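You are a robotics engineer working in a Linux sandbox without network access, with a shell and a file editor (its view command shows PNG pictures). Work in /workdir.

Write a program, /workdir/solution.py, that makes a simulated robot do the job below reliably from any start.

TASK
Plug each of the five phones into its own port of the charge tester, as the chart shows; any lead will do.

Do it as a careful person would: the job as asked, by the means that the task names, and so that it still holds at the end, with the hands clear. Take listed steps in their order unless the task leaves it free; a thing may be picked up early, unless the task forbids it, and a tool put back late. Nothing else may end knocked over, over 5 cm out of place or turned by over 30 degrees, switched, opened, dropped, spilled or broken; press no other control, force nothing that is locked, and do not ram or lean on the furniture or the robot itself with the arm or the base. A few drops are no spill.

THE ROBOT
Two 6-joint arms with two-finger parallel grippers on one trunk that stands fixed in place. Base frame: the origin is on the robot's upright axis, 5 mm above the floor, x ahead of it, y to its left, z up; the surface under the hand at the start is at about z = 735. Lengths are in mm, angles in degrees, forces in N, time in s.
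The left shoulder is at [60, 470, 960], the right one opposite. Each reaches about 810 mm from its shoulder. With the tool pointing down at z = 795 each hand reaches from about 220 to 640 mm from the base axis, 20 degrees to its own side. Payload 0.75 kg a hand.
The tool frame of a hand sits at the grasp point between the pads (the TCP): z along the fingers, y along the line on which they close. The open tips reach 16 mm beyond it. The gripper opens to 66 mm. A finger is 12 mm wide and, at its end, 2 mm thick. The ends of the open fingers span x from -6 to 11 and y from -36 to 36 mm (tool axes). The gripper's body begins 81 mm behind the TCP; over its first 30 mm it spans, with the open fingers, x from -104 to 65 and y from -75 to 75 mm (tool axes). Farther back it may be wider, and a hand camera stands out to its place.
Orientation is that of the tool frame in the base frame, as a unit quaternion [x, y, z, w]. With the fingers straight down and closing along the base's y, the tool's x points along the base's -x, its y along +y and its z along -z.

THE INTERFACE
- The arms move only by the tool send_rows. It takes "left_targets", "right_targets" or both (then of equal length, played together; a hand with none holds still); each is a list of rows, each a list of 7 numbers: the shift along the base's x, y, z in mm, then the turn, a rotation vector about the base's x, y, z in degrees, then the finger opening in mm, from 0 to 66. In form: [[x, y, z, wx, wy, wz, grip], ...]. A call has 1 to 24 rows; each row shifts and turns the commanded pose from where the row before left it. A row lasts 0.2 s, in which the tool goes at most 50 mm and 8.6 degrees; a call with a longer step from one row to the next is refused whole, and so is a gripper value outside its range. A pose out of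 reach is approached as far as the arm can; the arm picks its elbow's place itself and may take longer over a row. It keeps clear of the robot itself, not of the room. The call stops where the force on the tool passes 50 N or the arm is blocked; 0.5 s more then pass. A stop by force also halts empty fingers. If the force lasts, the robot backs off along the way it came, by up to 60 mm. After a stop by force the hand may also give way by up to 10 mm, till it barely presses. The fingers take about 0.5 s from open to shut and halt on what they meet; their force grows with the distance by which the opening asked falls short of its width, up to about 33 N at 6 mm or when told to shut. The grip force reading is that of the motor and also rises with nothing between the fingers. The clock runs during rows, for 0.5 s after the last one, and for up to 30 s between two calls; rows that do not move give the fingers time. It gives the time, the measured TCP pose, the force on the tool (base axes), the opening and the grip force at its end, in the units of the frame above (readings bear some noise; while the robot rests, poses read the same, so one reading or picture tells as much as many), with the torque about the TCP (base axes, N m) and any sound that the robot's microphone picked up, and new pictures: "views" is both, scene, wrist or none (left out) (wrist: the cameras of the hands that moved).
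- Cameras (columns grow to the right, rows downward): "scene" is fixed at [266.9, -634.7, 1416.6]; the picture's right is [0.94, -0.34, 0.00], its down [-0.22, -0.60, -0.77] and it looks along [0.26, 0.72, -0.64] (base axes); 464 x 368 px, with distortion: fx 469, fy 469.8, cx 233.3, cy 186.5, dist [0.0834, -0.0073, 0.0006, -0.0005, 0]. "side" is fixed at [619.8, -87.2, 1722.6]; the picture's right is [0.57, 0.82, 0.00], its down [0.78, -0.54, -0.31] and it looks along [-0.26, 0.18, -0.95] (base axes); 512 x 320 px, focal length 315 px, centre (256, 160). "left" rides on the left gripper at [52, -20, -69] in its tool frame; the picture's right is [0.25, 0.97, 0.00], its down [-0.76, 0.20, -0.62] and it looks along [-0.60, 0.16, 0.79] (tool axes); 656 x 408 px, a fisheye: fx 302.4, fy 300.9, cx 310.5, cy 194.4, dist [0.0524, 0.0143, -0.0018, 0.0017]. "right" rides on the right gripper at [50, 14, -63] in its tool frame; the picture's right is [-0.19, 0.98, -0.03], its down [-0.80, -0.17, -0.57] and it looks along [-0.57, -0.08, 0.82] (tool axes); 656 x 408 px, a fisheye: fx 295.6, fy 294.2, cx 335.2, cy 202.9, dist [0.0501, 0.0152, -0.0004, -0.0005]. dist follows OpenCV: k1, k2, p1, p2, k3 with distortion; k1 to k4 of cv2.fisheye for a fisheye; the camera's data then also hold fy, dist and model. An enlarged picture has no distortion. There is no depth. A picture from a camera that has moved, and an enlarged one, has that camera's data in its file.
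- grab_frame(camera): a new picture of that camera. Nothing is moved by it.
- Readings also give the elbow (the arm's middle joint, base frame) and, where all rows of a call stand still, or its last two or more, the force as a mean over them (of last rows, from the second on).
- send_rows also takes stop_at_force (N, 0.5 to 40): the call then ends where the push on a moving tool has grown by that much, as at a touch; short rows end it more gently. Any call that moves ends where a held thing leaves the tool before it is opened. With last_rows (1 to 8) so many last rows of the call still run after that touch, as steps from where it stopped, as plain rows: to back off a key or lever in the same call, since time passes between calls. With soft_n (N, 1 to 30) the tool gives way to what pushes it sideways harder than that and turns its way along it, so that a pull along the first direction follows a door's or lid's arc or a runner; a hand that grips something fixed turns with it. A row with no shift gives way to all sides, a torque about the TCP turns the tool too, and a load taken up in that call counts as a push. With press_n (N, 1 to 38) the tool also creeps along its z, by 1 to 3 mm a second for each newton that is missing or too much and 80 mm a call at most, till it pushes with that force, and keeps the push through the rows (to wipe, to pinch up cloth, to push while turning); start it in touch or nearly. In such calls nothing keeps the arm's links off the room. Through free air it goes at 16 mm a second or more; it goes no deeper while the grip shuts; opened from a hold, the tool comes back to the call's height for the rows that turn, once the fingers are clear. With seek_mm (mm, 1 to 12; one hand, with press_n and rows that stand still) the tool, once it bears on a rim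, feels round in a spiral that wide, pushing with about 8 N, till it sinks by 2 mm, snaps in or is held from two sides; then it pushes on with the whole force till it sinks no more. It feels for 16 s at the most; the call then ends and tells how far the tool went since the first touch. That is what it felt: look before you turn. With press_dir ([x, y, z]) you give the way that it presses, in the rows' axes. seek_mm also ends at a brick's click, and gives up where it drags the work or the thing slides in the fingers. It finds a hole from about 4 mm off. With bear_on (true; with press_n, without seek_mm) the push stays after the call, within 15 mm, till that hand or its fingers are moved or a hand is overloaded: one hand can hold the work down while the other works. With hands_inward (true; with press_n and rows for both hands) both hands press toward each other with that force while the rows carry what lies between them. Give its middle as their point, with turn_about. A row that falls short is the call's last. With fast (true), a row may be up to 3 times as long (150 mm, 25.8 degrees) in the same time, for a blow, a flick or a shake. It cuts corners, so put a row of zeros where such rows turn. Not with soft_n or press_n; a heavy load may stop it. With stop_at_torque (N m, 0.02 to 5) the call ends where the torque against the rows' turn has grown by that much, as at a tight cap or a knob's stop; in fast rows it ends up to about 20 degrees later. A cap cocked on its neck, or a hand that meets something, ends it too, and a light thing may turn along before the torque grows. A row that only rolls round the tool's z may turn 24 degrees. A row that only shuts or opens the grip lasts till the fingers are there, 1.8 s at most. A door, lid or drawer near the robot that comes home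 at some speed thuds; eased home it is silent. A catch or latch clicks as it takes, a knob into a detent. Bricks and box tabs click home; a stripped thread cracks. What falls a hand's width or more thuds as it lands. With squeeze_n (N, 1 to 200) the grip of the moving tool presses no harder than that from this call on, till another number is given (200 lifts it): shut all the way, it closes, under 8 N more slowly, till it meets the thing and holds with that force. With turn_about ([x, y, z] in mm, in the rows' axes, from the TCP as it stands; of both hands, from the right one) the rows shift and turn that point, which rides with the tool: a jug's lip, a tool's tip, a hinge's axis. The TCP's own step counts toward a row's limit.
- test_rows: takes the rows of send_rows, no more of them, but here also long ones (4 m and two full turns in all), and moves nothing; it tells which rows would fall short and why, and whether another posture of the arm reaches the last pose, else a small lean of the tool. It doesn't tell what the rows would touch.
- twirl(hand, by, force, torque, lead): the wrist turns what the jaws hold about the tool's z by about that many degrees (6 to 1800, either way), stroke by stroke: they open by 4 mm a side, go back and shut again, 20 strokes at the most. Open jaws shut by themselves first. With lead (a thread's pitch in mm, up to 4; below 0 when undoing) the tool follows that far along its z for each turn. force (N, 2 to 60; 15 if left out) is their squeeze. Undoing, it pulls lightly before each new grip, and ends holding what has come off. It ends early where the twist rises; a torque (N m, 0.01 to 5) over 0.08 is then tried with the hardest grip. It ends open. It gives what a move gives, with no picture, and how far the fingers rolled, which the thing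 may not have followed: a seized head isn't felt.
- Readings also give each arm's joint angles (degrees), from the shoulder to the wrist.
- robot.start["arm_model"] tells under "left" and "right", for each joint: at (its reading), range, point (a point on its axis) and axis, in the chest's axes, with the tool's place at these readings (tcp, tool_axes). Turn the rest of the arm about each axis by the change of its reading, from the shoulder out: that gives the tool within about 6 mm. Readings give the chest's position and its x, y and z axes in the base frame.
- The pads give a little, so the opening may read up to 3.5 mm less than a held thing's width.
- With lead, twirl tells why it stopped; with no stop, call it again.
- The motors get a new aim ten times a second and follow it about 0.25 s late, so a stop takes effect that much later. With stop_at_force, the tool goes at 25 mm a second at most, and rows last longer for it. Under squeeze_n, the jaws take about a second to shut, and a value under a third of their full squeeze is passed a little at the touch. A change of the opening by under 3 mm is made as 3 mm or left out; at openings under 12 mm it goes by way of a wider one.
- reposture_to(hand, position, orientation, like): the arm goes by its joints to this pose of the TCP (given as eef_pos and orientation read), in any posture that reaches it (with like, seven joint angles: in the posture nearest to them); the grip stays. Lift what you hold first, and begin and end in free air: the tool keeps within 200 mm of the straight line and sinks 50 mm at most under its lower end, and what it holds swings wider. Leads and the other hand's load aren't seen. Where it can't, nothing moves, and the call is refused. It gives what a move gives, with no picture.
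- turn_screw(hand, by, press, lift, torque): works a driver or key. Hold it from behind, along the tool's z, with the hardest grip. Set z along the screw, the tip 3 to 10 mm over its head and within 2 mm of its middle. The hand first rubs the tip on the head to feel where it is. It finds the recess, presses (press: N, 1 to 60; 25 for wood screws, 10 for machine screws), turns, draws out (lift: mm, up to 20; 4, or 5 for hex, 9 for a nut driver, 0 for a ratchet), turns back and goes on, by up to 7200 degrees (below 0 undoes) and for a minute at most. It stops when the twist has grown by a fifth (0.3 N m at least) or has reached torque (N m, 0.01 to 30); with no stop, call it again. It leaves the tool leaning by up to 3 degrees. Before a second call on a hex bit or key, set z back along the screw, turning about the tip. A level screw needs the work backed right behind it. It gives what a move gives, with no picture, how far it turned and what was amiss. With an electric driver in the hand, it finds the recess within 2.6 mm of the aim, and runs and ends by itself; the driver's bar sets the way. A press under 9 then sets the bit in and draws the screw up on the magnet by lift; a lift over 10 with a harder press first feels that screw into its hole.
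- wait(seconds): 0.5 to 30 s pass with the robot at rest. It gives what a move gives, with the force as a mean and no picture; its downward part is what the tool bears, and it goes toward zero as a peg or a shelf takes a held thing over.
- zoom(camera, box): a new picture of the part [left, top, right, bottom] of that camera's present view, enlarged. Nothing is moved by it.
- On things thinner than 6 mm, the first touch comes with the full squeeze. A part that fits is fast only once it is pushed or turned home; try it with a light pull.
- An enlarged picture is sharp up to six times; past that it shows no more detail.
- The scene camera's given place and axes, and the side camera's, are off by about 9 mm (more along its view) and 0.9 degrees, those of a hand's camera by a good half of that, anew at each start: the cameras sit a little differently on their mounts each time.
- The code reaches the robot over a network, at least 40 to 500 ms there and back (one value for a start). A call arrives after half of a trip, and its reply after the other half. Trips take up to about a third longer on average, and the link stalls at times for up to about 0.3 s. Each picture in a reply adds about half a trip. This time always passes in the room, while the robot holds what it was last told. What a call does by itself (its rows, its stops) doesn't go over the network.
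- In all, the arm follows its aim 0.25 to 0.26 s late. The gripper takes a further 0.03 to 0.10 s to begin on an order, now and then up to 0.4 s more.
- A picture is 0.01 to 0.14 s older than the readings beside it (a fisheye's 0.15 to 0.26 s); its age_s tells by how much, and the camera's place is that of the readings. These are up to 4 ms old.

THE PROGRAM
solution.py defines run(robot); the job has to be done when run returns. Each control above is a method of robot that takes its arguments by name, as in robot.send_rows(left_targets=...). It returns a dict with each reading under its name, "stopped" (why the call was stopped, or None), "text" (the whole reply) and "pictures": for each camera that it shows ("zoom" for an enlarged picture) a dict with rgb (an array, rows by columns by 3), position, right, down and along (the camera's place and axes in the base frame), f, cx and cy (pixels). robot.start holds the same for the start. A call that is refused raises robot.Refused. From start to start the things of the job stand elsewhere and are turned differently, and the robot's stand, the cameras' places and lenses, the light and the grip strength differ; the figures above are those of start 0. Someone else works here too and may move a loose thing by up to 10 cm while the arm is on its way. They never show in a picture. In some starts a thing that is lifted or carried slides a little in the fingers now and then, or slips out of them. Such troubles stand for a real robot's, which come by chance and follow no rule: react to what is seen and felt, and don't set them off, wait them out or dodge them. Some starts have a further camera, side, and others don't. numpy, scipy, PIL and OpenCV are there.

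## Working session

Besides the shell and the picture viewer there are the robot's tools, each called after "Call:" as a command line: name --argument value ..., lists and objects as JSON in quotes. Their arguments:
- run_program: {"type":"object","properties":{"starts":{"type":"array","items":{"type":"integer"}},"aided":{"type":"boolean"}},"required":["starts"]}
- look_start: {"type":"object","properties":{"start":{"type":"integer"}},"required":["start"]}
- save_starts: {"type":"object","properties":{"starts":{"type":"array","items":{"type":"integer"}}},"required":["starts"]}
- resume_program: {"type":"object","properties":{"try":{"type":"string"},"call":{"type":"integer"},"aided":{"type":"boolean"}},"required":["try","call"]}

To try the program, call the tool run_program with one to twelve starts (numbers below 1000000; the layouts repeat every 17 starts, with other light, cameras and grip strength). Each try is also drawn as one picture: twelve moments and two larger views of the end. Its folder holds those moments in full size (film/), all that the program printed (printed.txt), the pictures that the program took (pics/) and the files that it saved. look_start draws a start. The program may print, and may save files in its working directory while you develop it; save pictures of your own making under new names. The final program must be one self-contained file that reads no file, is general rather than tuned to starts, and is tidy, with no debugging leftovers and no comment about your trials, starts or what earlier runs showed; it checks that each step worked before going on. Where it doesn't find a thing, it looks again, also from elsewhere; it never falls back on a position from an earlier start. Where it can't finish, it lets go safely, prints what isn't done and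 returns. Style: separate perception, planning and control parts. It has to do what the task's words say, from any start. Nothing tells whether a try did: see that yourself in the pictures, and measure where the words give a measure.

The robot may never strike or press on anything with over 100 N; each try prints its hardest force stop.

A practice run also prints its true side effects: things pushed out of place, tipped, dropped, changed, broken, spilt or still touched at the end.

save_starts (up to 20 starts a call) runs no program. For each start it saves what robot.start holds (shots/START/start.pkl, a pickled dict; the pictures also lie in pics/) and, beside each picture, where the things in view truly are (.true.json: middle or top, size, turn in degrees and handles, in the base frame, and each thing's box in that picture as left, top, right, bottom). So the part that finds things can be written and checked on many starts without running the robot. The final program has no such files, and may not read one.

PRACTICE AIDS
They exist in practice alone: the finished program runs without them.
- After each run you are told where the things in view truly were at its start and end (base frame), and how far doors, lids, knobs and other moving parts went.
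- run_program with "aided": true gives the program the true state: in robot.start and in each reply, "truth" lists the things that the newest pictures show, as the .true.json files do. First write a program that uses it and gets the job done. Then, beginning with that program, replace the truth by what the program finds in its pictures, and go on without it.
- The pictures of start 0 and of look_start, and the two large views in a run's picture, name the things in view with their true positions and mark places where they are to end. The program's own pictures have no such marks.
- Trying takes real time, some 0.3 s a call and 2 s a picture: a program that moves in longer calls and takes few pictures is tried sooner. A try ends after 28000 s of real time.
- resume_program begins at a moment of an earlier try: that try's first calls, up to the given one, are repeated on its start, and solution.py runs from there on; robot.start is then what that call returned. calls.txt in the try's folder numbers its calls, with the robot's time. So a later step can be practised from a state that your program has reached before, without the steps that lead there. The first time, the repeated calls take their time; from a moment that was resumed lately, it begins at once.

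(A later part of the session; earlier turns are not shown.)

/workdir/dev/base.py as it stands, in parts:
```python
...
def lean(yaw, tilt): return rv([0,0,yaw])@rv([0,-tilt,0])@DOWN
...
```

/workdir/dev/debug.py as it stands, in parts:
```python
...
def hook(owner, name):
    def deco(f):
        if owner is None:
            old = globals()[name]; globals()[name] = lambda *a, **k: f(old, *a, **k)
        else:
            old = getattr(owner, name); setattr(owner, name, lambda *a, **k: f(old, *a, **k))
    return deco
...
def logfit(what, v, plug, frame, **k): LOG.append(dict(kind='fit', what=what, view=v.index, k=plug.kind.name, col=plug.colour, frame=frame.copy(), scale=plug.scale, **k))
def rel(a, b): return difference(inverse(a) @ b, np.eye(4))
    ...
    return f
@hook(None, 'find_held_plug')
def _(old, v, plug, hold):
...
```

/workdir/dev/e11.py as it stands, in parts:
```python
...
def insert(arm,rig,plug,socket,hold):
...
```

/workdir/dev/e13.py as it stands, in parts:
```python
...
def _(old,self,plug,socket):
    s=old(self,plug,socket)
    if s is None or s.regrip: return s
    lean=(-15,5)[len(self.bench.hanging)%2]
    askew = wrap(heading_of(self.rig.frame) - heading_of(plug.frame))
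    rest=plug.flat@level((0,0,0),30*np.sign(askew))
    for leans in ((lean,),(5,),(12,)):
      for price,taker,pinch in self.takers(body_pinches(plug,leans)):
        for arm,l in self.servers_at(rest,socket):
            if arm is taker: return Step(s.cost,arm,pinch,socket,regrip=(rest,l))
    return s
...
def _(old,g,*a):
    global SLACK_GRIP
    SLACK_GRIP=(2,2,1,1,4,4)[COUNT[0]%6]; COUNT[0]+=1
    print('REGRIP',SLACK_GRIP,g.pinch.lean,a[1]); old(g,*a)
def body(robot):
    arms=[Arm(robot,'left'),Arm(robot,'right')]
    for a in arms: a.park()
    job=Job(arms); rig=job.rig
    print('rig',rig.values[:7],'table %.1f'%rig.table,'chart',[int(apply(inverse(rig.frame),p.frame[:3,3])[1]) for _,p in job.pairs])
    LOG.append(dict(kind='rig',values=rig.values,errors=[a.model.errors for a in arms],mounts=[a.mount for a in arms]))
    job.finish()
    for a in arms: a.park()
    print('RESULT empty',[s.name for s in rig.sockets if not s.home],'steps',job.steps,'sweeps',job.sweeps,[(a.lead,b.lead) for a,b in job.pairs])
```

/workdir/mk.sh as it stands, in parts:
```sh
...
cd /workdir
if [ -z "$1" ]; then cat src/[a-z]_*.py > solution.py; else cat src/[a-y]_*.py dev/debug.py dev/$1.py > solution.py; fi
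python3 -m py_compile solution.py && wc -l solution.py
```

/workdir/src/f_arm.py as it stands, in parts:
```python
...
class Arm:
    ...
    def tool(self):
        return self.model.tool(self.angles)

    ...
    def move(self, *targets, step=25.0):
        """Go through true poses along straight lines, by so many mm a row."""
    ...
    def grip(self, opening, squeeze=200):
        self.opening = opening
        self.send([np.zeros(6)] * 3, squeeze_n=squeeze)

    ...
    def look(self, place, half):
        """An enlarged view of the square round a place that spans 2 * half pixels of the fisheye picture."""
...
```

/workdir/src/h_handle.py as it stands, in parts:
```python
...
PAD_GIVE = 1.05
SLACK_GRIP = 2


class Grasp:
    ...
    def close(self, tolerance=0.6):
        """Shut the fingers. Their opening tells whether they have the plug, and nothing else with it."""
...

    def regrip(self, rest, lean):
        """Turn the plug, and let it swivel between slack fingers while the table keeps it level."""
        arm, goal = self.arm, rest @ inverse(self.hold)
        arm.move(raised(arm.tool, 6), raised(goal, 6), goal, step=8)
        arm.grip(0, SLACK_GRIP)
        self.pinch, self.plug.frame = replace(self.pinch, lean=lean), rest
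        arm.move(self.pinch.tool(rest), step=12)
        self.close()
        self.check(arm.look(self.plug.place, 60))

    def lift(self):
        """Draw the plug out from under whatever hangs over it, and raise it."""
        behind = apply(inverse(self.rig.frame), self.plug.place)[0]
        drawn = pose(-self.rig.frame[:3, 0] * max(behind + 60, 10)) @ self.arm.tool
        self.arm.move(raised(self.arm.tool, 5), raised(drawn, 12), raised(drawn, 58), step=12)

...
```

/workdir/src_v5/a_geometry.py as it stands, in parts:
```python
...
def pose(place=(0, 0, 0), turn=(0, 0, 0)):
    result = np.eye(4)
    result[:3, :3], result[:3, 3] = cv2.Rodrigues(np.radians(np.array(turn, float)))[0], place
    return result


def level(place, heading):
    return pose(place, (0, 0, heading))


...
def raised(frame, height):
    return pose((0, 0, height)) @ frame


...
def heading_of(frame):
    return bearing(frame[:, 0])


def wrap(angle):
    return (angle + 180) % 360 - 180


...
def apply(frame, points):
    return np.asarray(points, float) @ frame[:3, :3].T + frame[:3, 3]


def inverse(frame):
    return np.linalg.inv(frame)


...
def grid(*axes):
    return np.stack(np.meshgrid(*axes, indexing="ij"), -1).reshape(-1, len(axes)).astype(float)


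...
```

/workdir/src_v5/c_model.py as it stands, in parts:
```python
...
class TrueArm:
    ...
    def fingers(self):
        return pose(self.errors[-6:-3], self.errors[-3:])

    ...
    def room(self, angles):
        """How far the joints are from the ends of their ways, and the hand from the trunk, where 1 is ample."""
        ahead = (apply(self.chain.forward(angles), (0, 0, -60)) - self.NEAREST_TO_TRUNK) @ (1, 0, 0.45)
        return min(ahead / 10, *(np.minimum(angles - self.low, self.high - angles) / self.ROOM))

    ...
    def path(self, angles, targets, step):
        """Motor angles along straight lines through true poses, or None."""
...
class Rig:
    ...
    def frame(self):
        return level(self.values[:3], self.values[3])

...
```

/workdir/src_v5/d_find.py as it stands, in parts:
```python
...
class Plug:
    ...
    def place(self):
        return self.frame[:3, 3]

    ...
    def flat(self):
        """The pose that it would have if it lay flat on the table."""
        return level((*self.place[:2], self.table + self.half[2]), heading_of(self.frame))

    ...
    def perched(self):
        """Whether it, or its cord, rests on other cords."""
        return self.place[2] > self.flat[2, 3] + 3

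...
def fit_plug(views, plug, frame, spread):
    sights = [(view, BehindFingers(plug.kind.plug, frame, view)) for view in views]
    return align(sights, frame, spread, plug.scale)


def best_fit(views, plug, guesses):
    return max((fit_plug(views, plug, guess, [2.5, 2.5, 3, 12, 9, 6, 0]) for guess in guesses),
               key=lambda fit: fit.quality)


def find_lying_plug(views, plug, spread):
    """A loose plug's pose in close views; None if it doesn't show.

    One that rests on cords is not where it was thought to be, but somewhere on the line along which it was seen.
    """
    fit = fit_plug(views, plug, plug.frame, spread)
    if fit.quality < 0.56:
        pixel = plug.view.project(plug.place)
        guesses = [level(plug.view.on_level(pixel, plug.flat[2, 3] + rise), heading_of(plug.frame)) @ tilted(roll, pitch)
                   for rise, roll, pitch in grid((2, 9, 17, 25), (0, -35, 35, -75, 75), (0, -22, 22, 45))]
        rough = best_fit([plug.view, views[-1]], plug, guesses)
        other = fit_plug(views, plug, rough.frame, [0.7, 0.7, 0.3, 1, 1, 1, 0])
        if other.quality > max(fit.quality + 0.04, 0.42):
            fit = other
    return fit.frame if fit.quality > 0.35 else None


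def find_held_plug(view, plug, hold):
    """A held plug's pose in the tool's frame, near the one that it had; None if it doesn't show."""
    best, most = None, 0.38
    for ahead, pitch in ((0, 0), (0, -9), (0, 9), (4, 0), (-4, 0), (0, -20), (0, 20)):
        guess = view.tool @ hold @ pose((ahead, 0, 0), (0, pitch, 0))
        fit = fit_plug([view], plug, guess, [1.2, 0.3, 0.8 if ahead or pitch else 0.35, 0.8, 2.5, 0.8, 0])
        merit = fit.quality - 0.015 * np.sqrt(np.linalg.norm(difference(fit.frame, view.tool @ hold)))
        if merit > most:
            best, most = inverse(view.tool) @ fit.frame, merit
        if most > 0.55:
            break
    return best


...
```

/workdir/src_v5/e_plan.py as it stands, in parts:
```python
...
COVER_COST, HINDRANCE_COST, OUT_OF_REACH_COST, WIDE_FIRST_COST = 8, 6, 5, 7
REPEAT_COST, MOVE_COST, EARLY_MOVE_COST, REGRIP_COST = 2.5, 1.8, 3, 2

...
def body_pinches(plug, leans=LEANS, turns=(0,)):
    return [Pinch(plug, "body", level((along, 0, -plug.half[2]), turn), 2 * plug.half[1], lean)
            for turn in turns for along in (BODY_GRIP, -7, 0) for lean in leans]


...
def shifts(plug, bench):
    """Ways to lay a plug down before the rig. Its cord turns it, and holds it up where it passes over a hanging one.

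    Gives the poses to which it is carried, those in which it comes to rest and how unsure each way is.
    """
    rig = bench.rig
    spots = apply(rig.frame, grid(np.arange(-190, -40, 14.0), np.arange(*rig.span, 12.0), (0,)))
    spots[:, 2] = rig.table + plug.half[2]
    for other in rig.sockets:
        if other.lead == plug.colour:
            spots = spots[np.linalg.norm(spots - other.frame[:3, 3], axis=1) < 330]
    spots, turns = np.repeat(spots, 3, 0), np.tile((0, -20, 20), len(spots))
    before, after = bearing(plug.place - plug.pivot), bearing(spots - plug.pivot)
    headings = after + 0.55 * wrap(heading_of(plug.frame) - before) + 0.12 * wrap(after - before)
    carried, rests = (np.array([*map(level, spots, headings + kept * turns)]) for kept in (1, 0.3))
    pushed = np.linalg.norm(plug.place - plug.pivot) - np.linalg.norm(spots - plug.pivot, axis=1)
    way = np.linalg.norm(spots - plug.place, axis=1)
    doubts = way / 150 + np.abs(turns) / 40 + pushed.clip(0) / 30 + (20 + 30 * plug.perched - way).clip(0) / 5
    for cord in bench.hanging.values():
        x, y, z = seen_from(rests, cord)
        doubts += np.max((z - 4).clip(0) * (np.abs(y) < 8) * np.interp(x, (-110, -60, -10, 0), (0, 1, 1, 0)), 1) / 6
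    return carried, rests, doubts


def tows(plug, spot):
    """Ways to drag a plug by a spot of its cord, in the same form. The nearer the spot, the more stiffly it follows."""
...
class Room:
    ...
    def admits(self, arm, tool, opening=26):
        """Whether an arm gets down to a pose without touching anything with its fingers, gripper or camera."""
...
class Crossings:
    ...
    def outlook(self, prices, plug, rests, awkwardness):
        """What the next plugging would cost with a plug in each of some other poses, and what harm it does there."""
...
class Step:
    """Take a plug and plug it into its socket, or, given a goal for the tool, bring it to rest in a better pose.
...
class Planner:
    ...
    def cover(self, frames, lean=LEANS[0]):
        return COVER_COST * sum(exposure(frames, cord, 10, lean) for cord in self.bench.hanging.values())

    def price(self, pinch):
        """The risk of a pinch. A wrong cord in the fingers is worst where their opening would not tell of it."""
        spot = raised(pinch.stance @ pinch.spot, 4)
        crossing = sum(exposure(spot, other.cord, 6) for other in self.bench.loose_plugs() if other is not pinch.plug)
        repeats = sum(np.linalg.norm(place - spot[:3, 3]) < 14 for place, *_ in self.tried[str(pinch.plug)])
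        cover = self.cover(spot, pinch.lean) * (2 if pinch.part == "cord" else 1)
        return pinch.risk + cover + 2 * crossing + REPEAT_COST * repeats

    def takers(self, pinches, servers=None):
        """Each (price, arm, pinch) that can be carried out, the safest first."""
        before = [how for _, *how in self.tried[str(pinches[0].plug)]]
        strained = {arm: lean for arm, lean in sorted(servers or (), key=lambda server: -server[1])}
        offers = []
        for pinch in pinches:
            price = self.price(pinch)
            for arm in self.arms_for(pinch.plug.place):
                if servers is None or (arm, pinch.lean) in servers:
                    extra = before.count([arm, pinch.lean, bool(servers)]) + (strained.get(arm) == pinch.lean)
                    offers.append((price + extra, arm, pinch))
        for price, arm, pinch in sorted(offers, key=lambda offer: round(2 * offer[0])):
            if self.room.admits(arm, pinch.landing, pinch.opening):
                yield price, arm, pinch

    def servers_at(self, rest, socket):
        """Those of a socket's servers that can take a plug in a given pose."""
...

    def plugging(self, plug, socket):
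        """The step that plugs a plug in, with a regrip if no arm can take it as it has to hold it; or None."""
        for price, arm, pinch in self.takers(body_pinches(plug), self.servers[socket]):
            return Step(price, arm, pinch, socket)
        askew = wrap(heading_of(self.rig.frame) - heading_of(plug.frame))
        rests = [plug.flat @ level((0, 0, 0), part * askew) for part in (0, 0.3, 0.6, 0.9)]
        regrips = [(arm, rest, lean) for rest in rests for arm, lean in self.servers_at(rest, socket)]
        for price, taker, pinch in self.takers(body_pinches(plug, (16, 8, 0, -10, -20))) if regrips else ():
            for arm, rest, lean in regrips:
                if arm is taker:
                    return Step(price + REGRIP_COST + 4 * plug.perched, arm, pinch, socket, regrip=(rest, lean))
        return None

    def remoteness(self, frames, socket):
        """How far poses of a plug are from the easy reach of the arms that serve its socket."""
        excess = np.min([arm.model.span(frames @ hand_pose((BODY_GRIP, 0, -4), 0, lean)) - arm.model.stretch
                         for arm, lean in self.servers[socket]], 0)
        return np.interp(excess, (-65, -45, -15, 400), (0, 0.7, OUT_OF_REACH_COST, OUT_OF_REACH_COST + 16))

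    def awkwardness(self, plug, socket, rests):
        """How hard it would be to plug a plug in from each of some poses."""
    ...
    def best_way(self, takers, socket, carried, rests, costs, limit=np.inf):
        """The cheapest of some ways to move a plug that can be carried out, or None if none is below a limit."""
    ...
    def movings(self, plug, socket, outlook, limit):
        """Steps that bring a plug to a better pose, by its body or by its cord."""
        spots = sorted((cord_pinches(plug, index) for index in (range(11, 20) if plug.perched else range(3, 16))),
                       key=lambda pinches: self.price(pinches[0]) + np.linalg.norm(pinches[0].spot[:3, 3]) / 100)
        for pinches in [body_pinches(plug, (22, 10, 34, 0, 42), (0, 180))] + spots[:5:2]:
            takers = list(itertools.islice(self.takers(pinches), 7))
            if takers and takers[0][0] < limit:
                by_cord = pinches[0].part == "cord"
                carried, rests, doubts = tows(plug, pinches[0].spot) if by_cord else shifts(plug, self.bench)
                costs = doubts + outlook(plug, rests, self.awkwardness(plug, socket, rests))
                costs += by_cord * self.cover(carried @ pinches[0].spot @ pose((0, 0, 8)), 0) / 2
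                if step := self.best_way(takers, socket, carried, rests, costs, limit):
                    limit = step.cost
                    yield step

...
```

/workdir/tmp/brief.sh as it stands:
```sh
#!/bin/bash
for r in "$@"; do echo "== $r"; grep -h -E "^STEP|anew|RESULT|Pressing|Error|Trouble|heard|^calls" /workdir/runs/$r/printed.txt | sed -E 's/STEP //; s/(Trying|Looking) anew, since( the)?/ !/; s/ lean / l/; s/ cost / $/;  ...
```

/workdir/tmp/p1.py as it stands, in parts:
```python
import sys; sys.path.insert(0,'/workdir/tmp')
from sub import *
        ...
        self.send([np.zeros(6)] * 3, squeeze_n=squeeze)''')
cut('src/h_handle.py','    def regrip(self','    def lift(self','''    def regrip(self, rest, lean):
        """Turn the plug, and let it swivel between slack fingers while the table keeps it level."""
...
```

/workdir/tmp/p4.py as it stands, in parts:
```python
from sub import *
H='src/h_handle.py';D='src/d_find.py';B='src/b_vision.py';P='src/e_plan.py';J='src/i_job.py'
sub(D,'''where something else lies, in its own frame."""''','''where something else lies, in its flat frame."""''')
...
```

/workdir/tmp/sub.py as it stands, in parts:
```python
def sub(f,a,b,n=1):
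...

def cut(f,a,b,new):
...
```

```bash
cd /workdir && for r in 136 138; do grep -A3 "^REGRIP" runs/023_start$r/printed.txt | grep -E "REGRIP|width|held|anew" | sed -E "s/\('(slim|wide)'.*//; s/ +/ /g" | tr '\n' ' ' | sed 's/REGRIP/\nR/g' | cut -c1-190; done; echo; W=90 tmp/brief.sh 023_start136
```

```text
R 2 5 28  width 10.8 excess 0.07  held 46 q 0.33/7 None  Trying anew, since the green slim plug has slipped in the fingers. 
R 2 5 28  width 10.8 excess 0.07  held 50 q 0.30/7 None  Trying anew, since the green slim plug has slipped in the fingers. 
R 1 5 28  width 10.8 excess 0.07  held 54 q 0.55/7 [ -0.95 -0.09 2.75 1.39 -13.53 -0.05]   held 55 q 0.55/7 [ 0.2 -0.04 -0.06 0.16 -0.8 0.29]  
R 1 5 28 Trying anew, since the right arm cannot reach. 
R 4 5 28  width 14.8 excess 0.00  held 63 q 0.31/7 None  Trying anew, since the green wide plug has slipped in the fingers. 
R 4 5 28  width 14.8 excess 0.00  held 67 q 0.36/7 None  Trying anew, since the green wide plug has slipped in the fingers. 
R 2 5 28  width 14.8 excess 0.00  held 71 q 0.34/7 None  Trying anew, since the green wide plug has slipped in the fingers. 
R 2 12 28 Trying anew, since the right arm cannot reach. 
R 1 5 22  width 10.8 excess 0.07  held 79 q 0.38/7 None  Trying anew, since the purple slim plug has slipped in the fingers. 
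R 1 5 22  width 10.8 excess 0.07  held 83 q 0.51/7 [ -1.37 -0.12 2.11 1.03 -12.03 0.01]   held 84 q 0.51/7 [-0.39 0.02 0.15 0.77 -1.44 0.35]  
R 4 -15 28  width 10.8 excess 0.07  held 92 q 0.35/7 None  Trying anew, since the white slim plug has slipped in the fingers. 
R 4 -15 28  width 10.8 excess 0.07  held 96 q 0.35/7 None  Trying anew, since the white slim plug has slipped in the fingers. 
R 2 -15 16  width 10.8 excess 0.07  held 100 q 0.59/7 [ 0.56 0.31 2.44 -0.78 -16.38 -0.15]   held 101 q 0.57/7 [-0.54 -0.17 0.23 -0.74 -2.91 -0.43]  
R 2 5 28  width 10.8 excess 0.07  held 107 q 0.41/7 None  Trying anew, since the blue slim plug has slipped in the fingers. 
R 1 5 28  width 10.8 excess 0.07  held 111 q 0.56/7 [ -0.12 0.74 1.14 0.01 -12.64 0.81]   held 112 q 0.58/1 [-0.21 -0.06 0.39 0.77 -0.92 0.01]  
R 1 5 28  width 10.8 excess 0.07  held 126 q 0.58/7 [ -1.07 0.28 2.81 -0.93 -16. -0.66]   held 127 q 0.59/1 [-0.7 -0.24 -0.13 -0.13 -3.56 0.4 ]  
R 4 5 28  width 14.8 excess 0.00  held 132 q 0.35/7 None  Trying anew, since the blue wide plug has slipped in the fingers. 
R 4 5 28  width 14.8 excess 0.00  held 136 q 0.37/7 None  Trying anew, since the blue wide plug has slipped in the fingers. 
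R 2 5 28  width 14.8 excess 0.00  held 140 q 0.41/7 None  Trying anew, since the blue wide plug has slipped in the fingers. 
R 2 5 28  width 14.8 excess 0.00  held 144 q 0.48/7 [ 1.93 0.34 1.58 -0.51 -18.73 -1.48]   held 145 q 0.65/1 [ 0.13 0.93 -0.12 0.58 -1.17 1.57]  
R 1 -15 28  width 10.8 excess 0.07  held 160 q 0.24/7 None  Trying anew, since the black slim plug has slipped in the fingers. 
R 1 5 28  width 10.8 excess 0.07  held 164 q 0.40/7 None  Trying anew, since the black slim plug has slipped in the fingers. 
R 4 5 28  width 10.8 excess 0.07  held 168 q 0.32/7 None  Trying anew, since the black slim plug has slipped in the fingers. 
R 4 5 28  width 10.8 excess 0.07  held 172 q 0.31/7 None  Trying anew, since the black slim plug has slipped in the fingers. 
R 2 5 28 Trying anew, since the left arm cannot reach. 
R 2 5 28 Trying anew, since the left arm cannot reach. 
R 1 5 28 Trying anew, since the left arm cannot reach. 
R 1 5 28  width 14.8 excess 0.00  held 186 q 0.33/7 None  Trying anew, since the blue wide plug has slipped in the fingers. 
R 4 5 28  width 10.8 excess 0.07  held 201 q 0.41/7 None  Trying anew, since the black slim plug has slipped in the fingers. 
R 4 5 28  width 10.8 excess 0.07  held 205 q 0.35/7 None  Trying anew, since the black slim plug has slipped in the fingers. 
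R 2 5 28 Trying anew, since the right arm cannot reach. 
R 2 5 28 Trying anew, since the right arm cannot reach. 
R 1 5 28  width 14.8 excess 0.00  held 224 q 0.43/7 None  Trying anew, since the green wide plug has slipped in the fingers. 
R 1 5 28  width 14.8 excess 0.00  held 228 q 0.61/7 [ -2.18 -0.13 2.96 0.18 -15.33 -0.21]   held 229 q 0.58/1 [ 0.02 0.08 0.23 -0.74 0.8 -0.33]  
R 4 5 28  width 14.8 excess 0.00  held 239 q 0.23/7 None  Trying anew, since the purple wide plug has slipped in the fingers. 
R 4 -15 28  width 15.0 excess 0.20  held 243 q 0.32/7 None  Trying anew, since the purple wide plug has slipped in the fingers. 
R 2 -15 28  width 14.8 excess 0.00  held 247 q 0.39/7 None  Trying anew, since the purple wide plug has slipped in the fingers. 
R 2 -15 28  width 14.8 excess 0.00  held 251 q 0.62/2 [-1.18 -0.07 2.59 -0.14 -8.64 -0.07]   held 252 q 0.60/1 [-0.01 -0. 0. -0.1 -0.16 -0.27]  

R 2 -15 28  width 10.9 excess 0.03  held 42 q 0.60/2 [-0.85 0.16 2.57 0.34 -9.96 -0. ]   held 43 q 0.58/1 [ 0.11 -0.03 0.04 -0.04 -0.42 -0. ]  
R 2 5 16  width 10.9 excess 0.03  held 53 q 0.54/7 [ 0.68 0.2 1.82 -1.08 -8.29 -0.51]   held 54 q 0.55/7 [ 1.01 0.16 -0.71 -1.33 -0.19 0.11]  
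R 1 5 28  width 10.9 excess 0.03  held 63 q 0.62/6 [ -0.31 -0.14 2.16 0.07 -16.92 0.02]   held 64 q 0.62/1 [ 0.01 0.03 0.32 -0.3 -0.41 0.2 ]  
R 1 5 28  width 10.9 excess 0.03  held 69 q 0.48/7 [ 2.6 0.49 1.92 0.2 -11.48 -0.39]   held 70 q 0.65/2 [-0.64 -0.26 2.3 -0.63 -4.2 0.1 ]  
R 4 5 22  width 15.2 excess -0.12  held 76 q 0.57/7 [ 0.41 0.18 3.04 -0.49 -16.84 -0.35]   held 77 q 0.65/1 [-0.16 0.03 0.31 -0.33 -0.1 0.29]  
R 4 5 28  width 15.2 excess -0.12  held 89 q 0.44/7 [ 1.88 0.57 1.8 0.02 -7.66 0.33]   held 90 q 0.60/2 [-1.76 -0.29 2.99 0. -8.32 0.23]  
R 2 5 28  width 10.9 excess 0.03  held 99 q 0.34/7 None  Trying anew, since the black slim plug has slipped in the fingers. 
R 2 5 28  width 10.9 excess 0.03  held 103 q 0.47/7 [ 0.64 0.11 2.5 0.06 -11.39 0.42]   held 104 q 0.59/1 [ 0.36 0.08 -0.21 0.12 -0.55 -0.34]  
R 1 5 28  width 15.2 excess -0.12  held 111 q 0.49/7 [ 3.3 0.54 1.37 0.5 -15.77 0.32]  Trying anew, since the left arm cannot reach. 
R 1 5 28  width 15.2 excess -0.12  held 118 q 0.58/7 [ 1. 0.14 2.54 -0.17 -11.87 -0.06]  Trying anew, since the left arm cannot reach. 
R 4 -15 28  width 15.2 excess -0.12  held 137 q 0.56/7 [-0.61 0.23 2.26 -0.05 -9.61 0.42]   held 138 q 0.52/7 [ 0.49 0.21 -0.43 0.09 -0.51 -0.05]  
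R 4 5 10  width 15.2 excess -0.12  held 149 q 0.58/7 [ 1.08 0.27 2.83 -0.41 -11.78 -0.18]   held 150 q 0.61/1 [ 0.04 -0.04 -0.05 -0.53 0.42 -0.15]  
R 2 5 28  width 15.5 excess 0.18  held 164 q 0.42/7 None  Trying anew, since the white wide plug has slipped in the fingers. 
R 2 5 28  width 15.2 excess -0.12  held 168 q 0.66/2 [-1.43 0.14 2.67 0.25 -9.75 0.14]   held 169 q 0.66/1 [-0.09 -0.02 0.07 -0.01 0. 0.25]  

== 023_start136
0 v44 green-s.65 (-50,-52,-12) r b l5 $0.5>ph5 VIA(-50,-52,17) l28
 ! green slim plug has slipped in the fingers.
1 v48 green-s.73 (-52,-77,3) r b l5 $0.5>ph5 VIA(-52,-77,-26) l28
 ! green slim plug has slipped in the fingers.
2 v52 green-s.61 (-50,-102,-14) r b l5 $0.3>ph5 VIA(-50,-102,15) l28
3 v58 green-w.68 (-91,23,16) r body@-7 l5 $1.5>p5 VIA(-91,23,-13) l28
 ! right arm cannot reach.
4 v61 green-w.69 (-77,8,21) r body@-7 l5 $1.4>p5 VIA(-77,8,-8) l28
 ! green wide plug has slipped in the fingers.
5 v65 green-w.63 (-60,-14,19) r b l5 $1.3>p5 VIA(-60,-14,-10) l28
 ! green wide plug has slipped in the fingers.
6 v69 green-w.62 (-48,-38,7) r b l5 $1.2>p5 VIA(-48,-38,-22) l28
 ! green wide plug has slipped in the fingers.
7 v73 green-w.68 (-48,-5,12) r b l12 $1.3>p5 VIA(-48,-5,-17) l28
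 ! right arm cannot reach.
8 v77 purple-s.62 (-77,-189,-4) r body@-7 l5 [ 4. 16.] $2.2>ph3 VIA(-77,-189,25) l22
 ! purple slim plug has slipped in the fingers.
9 v81 purple-s.61 (-67,-208,-2) r b l5 $0.4>ph3 VIA(-67,-208,27) l22
10 v88 white-w.63 (-8,300,-11) l cord@-43 l12 $4.3>(-21,336,1)
11 v90 white-s.54 (-34,238,-6) l body@-7 l-15 $0.5>ph2 VIA(-34,238,23) l28
 ! white slim plug has slipped in the fingers.
12 v94 white-s.50 (-49,213,-12) l b l-15 $0.7>ph2 VIA(-49,213,17) l28
 ! white slim plug has slipped in the fingers.
13 v98 white-s.49 (-49,235,2) l body@-7 l-15 $0.5>ph2 VIA(-49,235,-27) l16
14 v105 blue-s.64 (-73,144,-16) l b l5 $0.7>ph1 VIA(-73,144,13) l28
 ! blue slim plug has slipped in the fingers.
15 v109 blue-s.63 (-78,116,-19) l b l5 $0.8>ph1 VIA(-78,116,10) l28
 ! blue slim plug does not go into ph 1.
16 v124 blue-s.66 (-65,93,-27) l b l5 $0.9>ph1 VIA(-65,93,2) l28
17 v130 blue-w.61 (-26,151,-27) l body@-7 l5 $2.1>p1 VIA(-26,151,2) l28
 ! blue wide plug has slipped in the fingers.
18 v134 blue-w.71 (-49,115,-48) l b l5 $2.0>p1 VIA(-49,115,-18) l28
 ! blue wide plug has slipped in the fingers.
19 v138 blue-w.70 (-66,79,-55) l b l5 [16. 14.] $1.8>p1 VIA(-66,79,-25) l28
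 ! blue wide plug has slipped in the fingers.
20 v142 blue-w.70 (-51,96,-50) l b l5 $1.7>p1 VIA(-51,96,-20) l28
 ! blue wide plug does not go into port 1.
21 v158 black-s.57 (-137,43,5) l body@-7 l-15 $0.9>ph4 VIA(-137,43,-24) l28
 ! black slim plug has slipped in the fingers.
22 v162 black-s.57 (-121,27,-22) l b l5 $1.0>ph4 VIA(-121,27,7) l28
 ! black slim plug has slipped in the fingers.
23 v166 black-s.66 (-123,8,-19) l b l5 $1.0>ph4 VIA(-123,8,10) l28
 ! black slim plug has slipped in the fingers.
24 v170 black-s.64 (-108,-3,-14) l b l5 $1.4>ph4 VIA(-108,-3,15) l28
 ! black slim plug has slipped in the fingers.
25 v174 black-s.63 (-138,-26,-20) l b l5 $1.2>ph4 VIA(-138,-26,9) l28
 ! left arm cannot reach.
26 v177 black-s.63 (-120,-15,-23) l b l5 $1.1>ph4 VIA(-120,-15,6) l28
 ! left arm cannot reach.
27 v180 black-s.63 (-94,-3,-20) l b l5 $1.0>ph4 VIA(-94,-3,9) l28
 ! left arm cannot reach.
28 v184 blue-w.65 (-51,10,-52) l body@-7 l5 $1.3>p1 VIA(-51,10,-22) l28
 ! blue wide plug has slipped in the fingers.
29 v188 blue-w.65 (-53,-72,-63) l b l28 $1.7>p1
30 v193 white-w.52 (-25,338,-3) l b l34 $2.5>p2
31 v198 black-s.57 (-119,-11,-29) r cord@-43 l12 $3.5>(-140,1,-31)
32 v199 black-s.59 (-140,0,-25) l b l5 $1.1>ph4 VIA(-140,0,4) l28
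 ! black slim plug has slipped in the fingers.
33 v203 black-s.62 (-122,-3,-15) l body@-7 l5 $3.6>ph4 VIA(-122,-3,14) l28
 ! black slim plug has slipped in the fingers.
34 v207 black-s.62 (-108,-14,-12) l body@0 l28 $3.6>ph4
35 v214 green-w.67 (-49,-26,26) r b l5 $6.0>p5 VIA(-49,-26,-3) l28
 ! right arm cannot reach.
36 v217 green-w.67 (-76,-3,41) r body@-7 l5 $1.3>p5 VIA(-76,-3,11) l28
 ! right arm cannot reach.
37 v221 green-w.74 (-50,-18,29) r cord@-43 l12 $4.0>(-70,-63,16)
38 v222 green-w.65 (-75,-65,24) r b l5 $3.4>p5 VIA(-75,-65,-5) l28
 ! green wide plug has slipped in the fingers.
39 v226 green-w.66 (-49,-86,4) r b l5 $3.4>p5 VIA(-49,-86,-25) l28
 P port 5 home.
40 v234 purple-w.64 (-67,-165,-29) r b l10 $3.8>(-50,-184,-26)
41 v237 purple-w.64 (-49,-186,-24) r b l5 $1.9>p3 VIA(-49,-186,5) l28
 ! purple wide plug has slipped in the fingers.
42 v241 purple-w.62 (-44,-268,-30) r body@-7 l-15 $2.3>p3 VIA(-44,-268,0) l28
 ! purple wide plug has slipped in the fingers.
43 v245 purple-w.64 (-52,-365,-48) r b l-15 $3.1>p3 VIA(-52,-365,-18) l28
 ! purple wide plug has slipped in the fingers.
44 v249 purple-w.65 (-93,-375,-65) r b l-15 $3.1>p3 VIA(-93,-375,-35) l28
RESULT empty ['port 4', 'phone'] steps 45 sweeps 1
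calls 1444 real 3716 cpu 323 sim 3172
```

```bash
cd /workdir && cat > tmp/p2.py <<'EOF'
import sys; sys.path.insert(0,'/workdir/tmp')
from sub import *
import shutil; shutil.copy('/workdir/src_v5/f_arm.py','/workdir/src/f_arm.py')
sub('src/h_handle.py','SLACK_GRIP = 2\n','')
cut('src/h_handle.py','    def regrip(self','    def lift(self','''    def regrip(self, rest, lean):
        """Turn the plug and take it with another lean. The fingers stay round it, so its cord cannot turn it back."""
        arm, plug, goal = self.arm, self.plug, rest @ inverse(self.hold)
        arm.move(raised(arm.tool, 6), raised(goal, 6), raised(goal, 1), step=8)
        arm.grip(self.pinch.width + 3)
        self.pinch, plug.frame, plug.measured, self.hold = body_pinches(plug, [lean])[0], rest, False, None
        arm.move(raised(self.pinch.tool(rest @ pose((4, 0, 0))), 1), step=12)
        plug.frame = rest @ pose((find_creep(arm.look(plug.place, 80), plug), 0, 0))
        arm.move(raised(self.pinch.tool(plug.frame), 0.5), step=4)
        self.close()

''')
sub('src/d_find.py','''def best_fit(views, plug, guesses):
    return max((fit_plug(views, plug, guess, [2.5, 2.5, 3, 12, 9, 6, 0]) for guess in guesses),
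               key=lambda fit: fit.quality)
''','''def best_fit(views, plug, guesses, spread=(2.5, 2.5, 3, 12, 9, 6, 0)):
    return max((fit_plug(views, plug, guess, spread) for guess in guesses), key=lambda fit: fit.quality)
''')
sub('src/d_find.py','''def find_held_plug(''','''def find_creep(view, plug):
    """How far a plug's cord has pushed it ahead between opened fingers."""
    guesses = [plug.frame @ level((ahead, ahead * turn / 60, 0), turn) for ahead, turn in grid((0, 5, 10), (0, -18, 18))]
    return apply(inverse(plug.frame), best_fit([view], plug, guesses, (3, 2, 0.5, 3, 3, 8, 0)).place)[0].clip(-4, 12)


def find_held_plug(''')
EOF
python3 tmp/p2.py && grep -n "def align" -A32 src/b_vision.py
```

```text
89:def align(sights, frame, spread, scale=1.0, count=250):
90-    """Fit a shape to one or more (view, shape) pairs by an annealed search round a first guess.
91-
92-    spread tells how far the guess may be off: three shifts and three turns in its own axes, and its relative size.
93-    """
94-    spread = np.array(spread, float)
95-    free = np.diag(spread)[spread > 0]
96-    chance = np.random.default_rng(0)
97-
98-    def placed(guess):
99-        change = guess @ free
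100-        return frame @ pose(change[:3], change[3:6]), scale * (1 + change[6])
101-
102-    def pixels_of(view, points, guesses):
103-        changes = guesses @ free
104-        turned = points @ rotation(changes[:, 3:6]).transpose(0, 2, 1) * scale * (1 + changes[:, 6, None, None])
105-        return view.project(apply(frame, turned + changes[:, None, :3]))
106-
107-    def scores(traces, guesses, blur):
108-        return np.mean([np.tensordot(sample(view.edges(blur), pixels_of(view, points, guesses)),
109-                                     doubled(normals) * weights[:, None], 2)
110-                        for view, (points, _, normals, weights) in traces], 0)
111-
112-    best, step = np.zeros((1, len(free))), None
113-    while step is None or step > 0.15:
114-        traces = [(view, view.trace(shape, *placed(best[0]))) for view, shape in sights]
115-        metric = 0
116-        for view, (points, pixels, normals, weights) in traces:
117-            rates = ((pixels_of(view, points, best[0] + 1e-3 * np.eye(len(free))) - pixels) * normals).sum(2) * 1e3
118-            metric = metric + (rates * weights.clip(0)) @ rates.T / len(traces)
119-        if step is None:
120-            step = max(np.sqrt(np.trace(metric)) / 4, 1.5)
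121-            guesses = chance.normal(size=(5 * count, len(free)))
```

```bash
cd /workdir && cat > tmp/p3.py <<'EOF'
import sys; sys.path.insert(0,'/workdir/tmp')
from sub import *
sub('src/d_find.py','return self.place[2] > self.flat[2, 3] + 3','return self.place[2] > self.flat[2, 3] + 3 or abs(self.frame[2, 0]) > 0.17')
sub('src/d_find.py','''    return fit.frame if fit.quality > 0.35 else None


def find_creep''','''    if fit.quality > 0.35:
        return fit.frame
    nudged = fit_plug(views[-1:], plug, plug.frame, [3, 3, 0.5, 6, 6, 6, 0])
    return nudged.frame if nudged.quality > 0.42 else None


def find_creep''')
f='src/e_plan.py'
sub(f,'(0, 1, 1, 0)), 1) / 6','(0, 1, 1, 0)), 1) / 4')
sub(f,'''(2 if pinch.part == "cord" else 1)''','''(2 if pinch.part == "cord" else 0.75)''')
sub(f,'''    def takers(self''','''    def dragging(self, pinch, places):
        """The risk of carrying a plug to some places: a hanging cord that is caught with it would be torn out."""
        ways = np.linalg.norm(places - pinch.plug.place, axis=-1)
        return self.cover(raised(pinch.stance @ pinch.spot, 4), pinch.lean) * np.interp(ways, (50, 140), (0, 1.25))

    def takers(self''')
cut(f,'''        for price, arm, pinch in self.takers(body_pinches(plug), self.servers[socket]):''','    def remoteness','''        mouth = socket.frame[:3, 3]
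        for price, arm, pinch in self.takers(body_pinches(plug), self.servers[socket]):
            return Step(price + self.dragging(pinch, mouth), arm, pinch, socket)
        askew = wrap(heading_of(self.rig.frame) - heading_of(plug.frame))
        rests = [plug.flat @ level((0, 0, 0), part * askew) for part in (0, 0.3, 0.6, 0.9)]
        regrips = [(arm, rest, lean) for rest in rests for arm, lean in self.servers_at(rest @ pose((8, 0, 0)), socket)]
        for price, taker, pinch in self.takers(body_pinches(plug, (16, 8, 0, -10, -20))) if regrips else ():
            for arm, rest, lean in regrips:
                if arm is taker and self.room.admits(arm, pinch.tool(rest)):
                    price += self.dragging(pinch, mouth) + REGRIP_COST + 4 * plug.perched
                    return Step(price, arm, pinch, socket, regrip=(rest, lean))
        return None

''')
cut(f,'''                by_cord = pinches[0].part == "cord"''','''                if step := self.best_way(takers, socket, carried''','''                pinch = takers[0][2]
                if pinch.part == "cord":
                    carried, rests, costs = tows(plug, pinch.spot)
                    costs += self.cover(carried @ pinch.spot @ pose((0, 0, 8)), 0) / 2
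                else:
                    carried, rests, costs = shifts(plug, self.bench)
                    costs += self.dragging(pinch, rests[:, :3, 3])
                costs += outlook(plug, rests, self.awkwardness(plug, socket, rests))
''')
sub(f,'2.5, 1.8, 3, 2','2.5, 1.8, 3, 3')
sub('dev/e13.py','30*np.sign(askew)','45*np.sign(askew)')
sub('dev/e13.py','if arm is taker:','if arm is taker and self.room.admits(arm,pinch.tool(rest)):')
sub('dev/e13.py','self.servers_at(rest,socket)','self.servers_at(rest@pose((8,0,0)),socket)')
sub('dev/e13.py','if s is None or s.regrip: return s','if s is None or s.regrip or self.tried[str(plug)]: return s')
cut('dev/e13.py','    global SLACK_GRIP','def body','''    print('REGRIP',g.pinch.lean,a[1]); old(g,*a)
''')
sub('dev/debug.py','''@hook(None, 'find_held_plug')''','''@hook(None, 'find_creep')
def _(old, v, plug):
    SPY.fits = []; c = old(v, plug); f = max(SPY.fits, key=lambda f: f.quality)
    logfit('creep', v, plug, f.frame, text='%.2f' % f.quality); print('   creep', v.index, 'q %.2f' % f.quality, rel(plug.frame, f.frame).round()); return c
@hook(None, 'find_held_plug')''')
EOF
python3 tmp/p3.py && ./mk.sh e13 && cat tmp/t36.py | head -30 && time python3 tmp/t36.py 022_start133 | tail -22
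```

```text
2350 solution.py
from why import *
for run in sys.argv[1:]:
    pl,b,rig,l=planner_at(run,0); st,log=load(run); b.candidates=[]; b.marks=b.marks[:0]
    for x in log:
        if x['kind']=='step': break
        if x['kind']=='view' and x['tag']=='look_down': b.take_in(logview(x),x['place'],[])
    print(run[9:],len(b.loose_plugs()),end=''); b.watched=[]; t=time.time()
    ims,out=play(b,pl,25,False)
    print('   ',' '.join('%s%s%s%.0f'%(dict(white='W',blue='B',black='K',green='G',purple='P')[s.pinch.plug.colour],s.pinch.plug.kind.name[0],'R'*bool(s.regrip) if s.rest is None else '>'+s.pinch.part[0].upper(),s.cost) for s in out),'%.0fs'%(time.time()-t),flush=True)
133 10    Ps0 Gs0 Gw2 Pw3 Ws>B5 Bs1 Ww>B7 Ws0 Kw>B8 Ks3 Ww2 Kw1 Bw>B3 Bw2 10s
real	0m29.725s
user	0m30.026s
sys	0m0.152s
```

Call:
run_program --starts '[137,140]' --aided true

```text
start 137: the program ran to its end; ended at 1558 s after 685 calls; force stops 0; side effects: none; picture: runs/024_start137/film.png
truly, at the start (base frame, mm): white charging lead middle [284.0, 240.0, 745.0]; wide lead plug middle [398.0, 159.0, 747.0], turned -103.0 degrees; slim lead plug middle [330.0, 178.0, 745.0], turned -56.0 degrees; blue charging lead middle [365.0, 111.0, 743.0]; wide lead plug middle [504.0, 149.0, 746.0], turned -87.0 degrees; slim lead plug middle [481.0, 84.0, 745.0], turned -73.0 degrees; black charging lead middle [351.0, -79.0, 745.0]; wide lead plug middle [427.0, 22.0, 746.0], turned -61.0 degrees; slim lead plug middle [488.0, -52.0, 745.0], turned -98.0 degrees; teal charging lead middle [344.0, -146.0, 743.0]; wide lead plug middle [462.0, -86.0, 746.0], turned -73.0 degrees; slim lead plug middle [473.0, -129.0, 745.0], turned -73.0 degrees; purple charging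 lead middle [368.0, -257.0, 743.0]; wide lead plug middle [480.0, -203.0, 746.0], turned -41.0 degrees; slim lead plug middle [499.0, -249.0, 745.0], turned -79.0 degrees; cased phone middle [588.0, 72.0, 782.0], turned -90.0 degrees
truly, at the end (base frame, mm): white charging lead middle [412.0, 105.0, 765.0]; wide lead plug middle [500.0, -33.0, 784.0], turned -93.0 degrees; slim lead plug middle [504.0, 234.0, 782.0], turned -89.0 degrees; blue charging lead middle [391.0, 81.0, 759.0]; wide lead plug middle [501.0, -1.0, 784.0], turned -91.0 degrees; slim lead plug middle [505.0, 153.0, 781.0], turned -89.0 degrees; black charging lead middle [395.0, -16.0, 761.0]; wide lead plug middle [502.0, -99.0, 784.0], turned -90.0 degrees; slim lead plug middle [505.0, 72.0, 781.0], turned -90.0 degrees; teal charging lead middle [378.0, -177.0, 759.0]; wide lead plug middle [501.0, -131.0, 784.0], turned -91.0 degrees; slim lead plug middle [507.0, -203.0, 781.0], turned -90.0 degrees; purple charging lead middle [388.0, -174.0, 762.0]; wide lead plug middle [501.0, -67.0, 784.0], turned -89.0 degrees; slim lead plug middle [507.0, -283.0, 781.0], turned -90.0 degrees; screenless phone middle [529.0, -490.0, 759.0], turned -108.0 degrees

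start 140: the program ran to its end; ended at 1689 s after 786 calls; force stops 0; side effects: none; picture: runs/024_start140/film.png
truly, at the start (base frame, mm): white charging lead middle [345.0, 207.0, 744.0]; wide lead plug middle [486.0, 211.0, 746.0], turned -80.0 degrees; slim lead plug middle [459.0, 220.0, 745.0], turned -86.0 degrees; blue charging lead middle [276.0, 96.0, 743.0]; wide lead plug middle [355.0, 146.0, 746.0], turned -93.0 degrees; slim lead plug middle [397.0, 176.0, 745.0], turned -25.0 degrees; black charging lead middle [313.0, -8.0, 747.0]; wide lead plug middle [443.0, 24.0, 746.0], turned -65.0 degrees; slim lead plug middle [428.0, 36.0, 745.0], turned -67.0 degrees; teal charging lead middle [319.0, -29.0, 744.0]; wide lead plug middle [450.0, -10.0, 746.0], turned -90.0 degrees; slim lead plug middle [448.0, -54.0, 745.0], turned -90.0 degrees; purple charging lead middle [295.0, -136.0, 743.0]; wide lead plug middle [435.0, -107.0, 746.0], turned -75.0 degrees; slim lead plug middle [408.0, -181.0, 745.0], turned -84.0 degrees; cased phone middle [572.0, 242.0, 782.0], turned -90.0 degrees
truly, at the end (base frame, mm): white charging lead middle [400.0, 193.0, 763.0]; wide lead plug middle [484.0, 55.0, 784.0], turned -90.0 degrees; slim lead plug middle [489.0, 324.0, 782.0], turned -90.0 degrees; blue charging lead middle [375.0, 172.0, 760.0]; wide lead plug middle [484.0, 89.0, 783.0], turned -95.0 degrees; slim lead plug middle [487.0, 241.0, 782.0], turned -88.0 degrees; black charging lead middle [381.0, 85.0, 761.0]; wide lead plug middle [483.0, -8.0, 783.0], turned -95.0 degrees; slim lead plug middle [488.0, 160.0, 782.0], turned -90.0 degrees; teal charging lead middle [381.0, -17.0, 761.0]; wide lead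 plug middle [483.0, -41.0, 783.0], turned -91.0 degrees; slim lead plug middle [485.0, -112.0, 782.0], turned -92.0 degrees; purple charging lead middle [367.0, -87.0, 762.0]; wide lead plug middle [483.0, 22.0, 783.0], turned -87.0 degrees; slim lead plug middle [485.0, -194.0, 782.0], turned -90.0 degrees; screenless phone middle [524.0, -409.0, 759.0], turned -119.0 degrees
```

```bash
cd /workdir && for r in 137 140; do grep -A4 "^REGRIP" runs/024_start$r/printed.txt | grep -E "REGRIP|creep|width|held|anew" | sed -E "s/\('(slim|wide)'.*//; s/ +/ /g; s/width [0-9.]+ excess/ex/; s/Trying anew, since the//" | tr '\n' ' ' | sed 's/REGRIP/\nR/g' | cut -c1-190; echo; grep -E "anew|RESULT|Pressing|^calls" runs/024_start$r/printed.txt | cut -c1-100; done
```

```text
R 5 28  creep 54 q 0.59 [-3. -2. 1. -1. -0. 11.]  ex 0.05  held 55 q 0.65/5 [-6.58 0.1 0.84 -0.07 1.1 -1.24]  
R 5 28  creep 64 q 0.58 [ 6. 2. 1. 7. -4. 10.]  ex 0.05  held 65 q 0.56/7 [ 1.93 -0.21 0.15 0.44 -1.12 -1.02]  
R 5 28  creep 71 q 0.65 [ 9. 1. 2. 3. -3. 12.]  ex 0.20  held 72 q 0.56/7 [ 7.42 0.1 -0.12 0.74 -0.69 -0.67]  
R 5 28  creep 99 q 0.70 [ 4. 1. 1. 5. -2. 10.]  ex 0.35  held 100 q 0.31/7 None   blue slim plug has slipped in the fingers. 

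Trying anew, since the blue slim plug has slipped in the fingers.
Trying anew, since the blue wide plug lies otherwise than it seemed to.
Pressing the plug in the phone for port 3 home.
RESULT empty [] steps 22 sweeps 2 [('blue', 'blue'), ('white', 'white'), ('purple', 'purple'), ('bla
calls 685 real 1748 cpu 247 sim 1557

R -15 28  creep 43 q 0.60 [ 7. 0. -0. -2. 0. 11.]  ex 0.15  held 44 q 0.61/4 [ 4.05 -0.3 -1.03 -0.18 -0.25 -0.67]  
R 5 22  creep 49 q 0.62 [16. 1. -1. -1. -1. 9.]  ex 0.15  held 50 q 0.24/7 None   white slim plug has slipped in the fingers. 
R 5 28  creep 67 q 0.62 [ 2. 0. 0. 3. 1. 10.]  ex 0.15  held 68 q 0.58/5 [-2.88 -0.02 0.77 -0.16 0.37 -0.59]  
R 5 28  creep 73 q 0.66 [ 17. -2. 0. -0. 1. -26.]  ex -0.07  held 74 q 0.47/7 [ 9.25 -0.24 0.34 -0.58 0.91 -0.25]  
R 5 28  creep 101 q 0.62 [ 9. 1. -1. -0. 1. -11.]  ex -0.07  held 102 q 0.58/7 [ 3.68 0.21 -1.62 -0.38 0.68 0.94]  
R 5 28  creep 115 q 0.42 [ 7. -2. 0. 3. -0. 6.]  ex 0.15  left arm did not get where it was sent. 

Trying anew, since the white slim plug has slipped in the fingers.
Trying anew, since a finger did not get down beside the black slim plug.
Trying anew, since the left arm did not get where it was sent.
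Pressing the plug in the phone for port 4 home.
RESULT empty [] steps 31 sweeps 2 [('blue', 'blue'), ('white', 'white'), ('purple', 'purple'), ('bla
calls 786 real 2221 cpu 322 sim 1688
```

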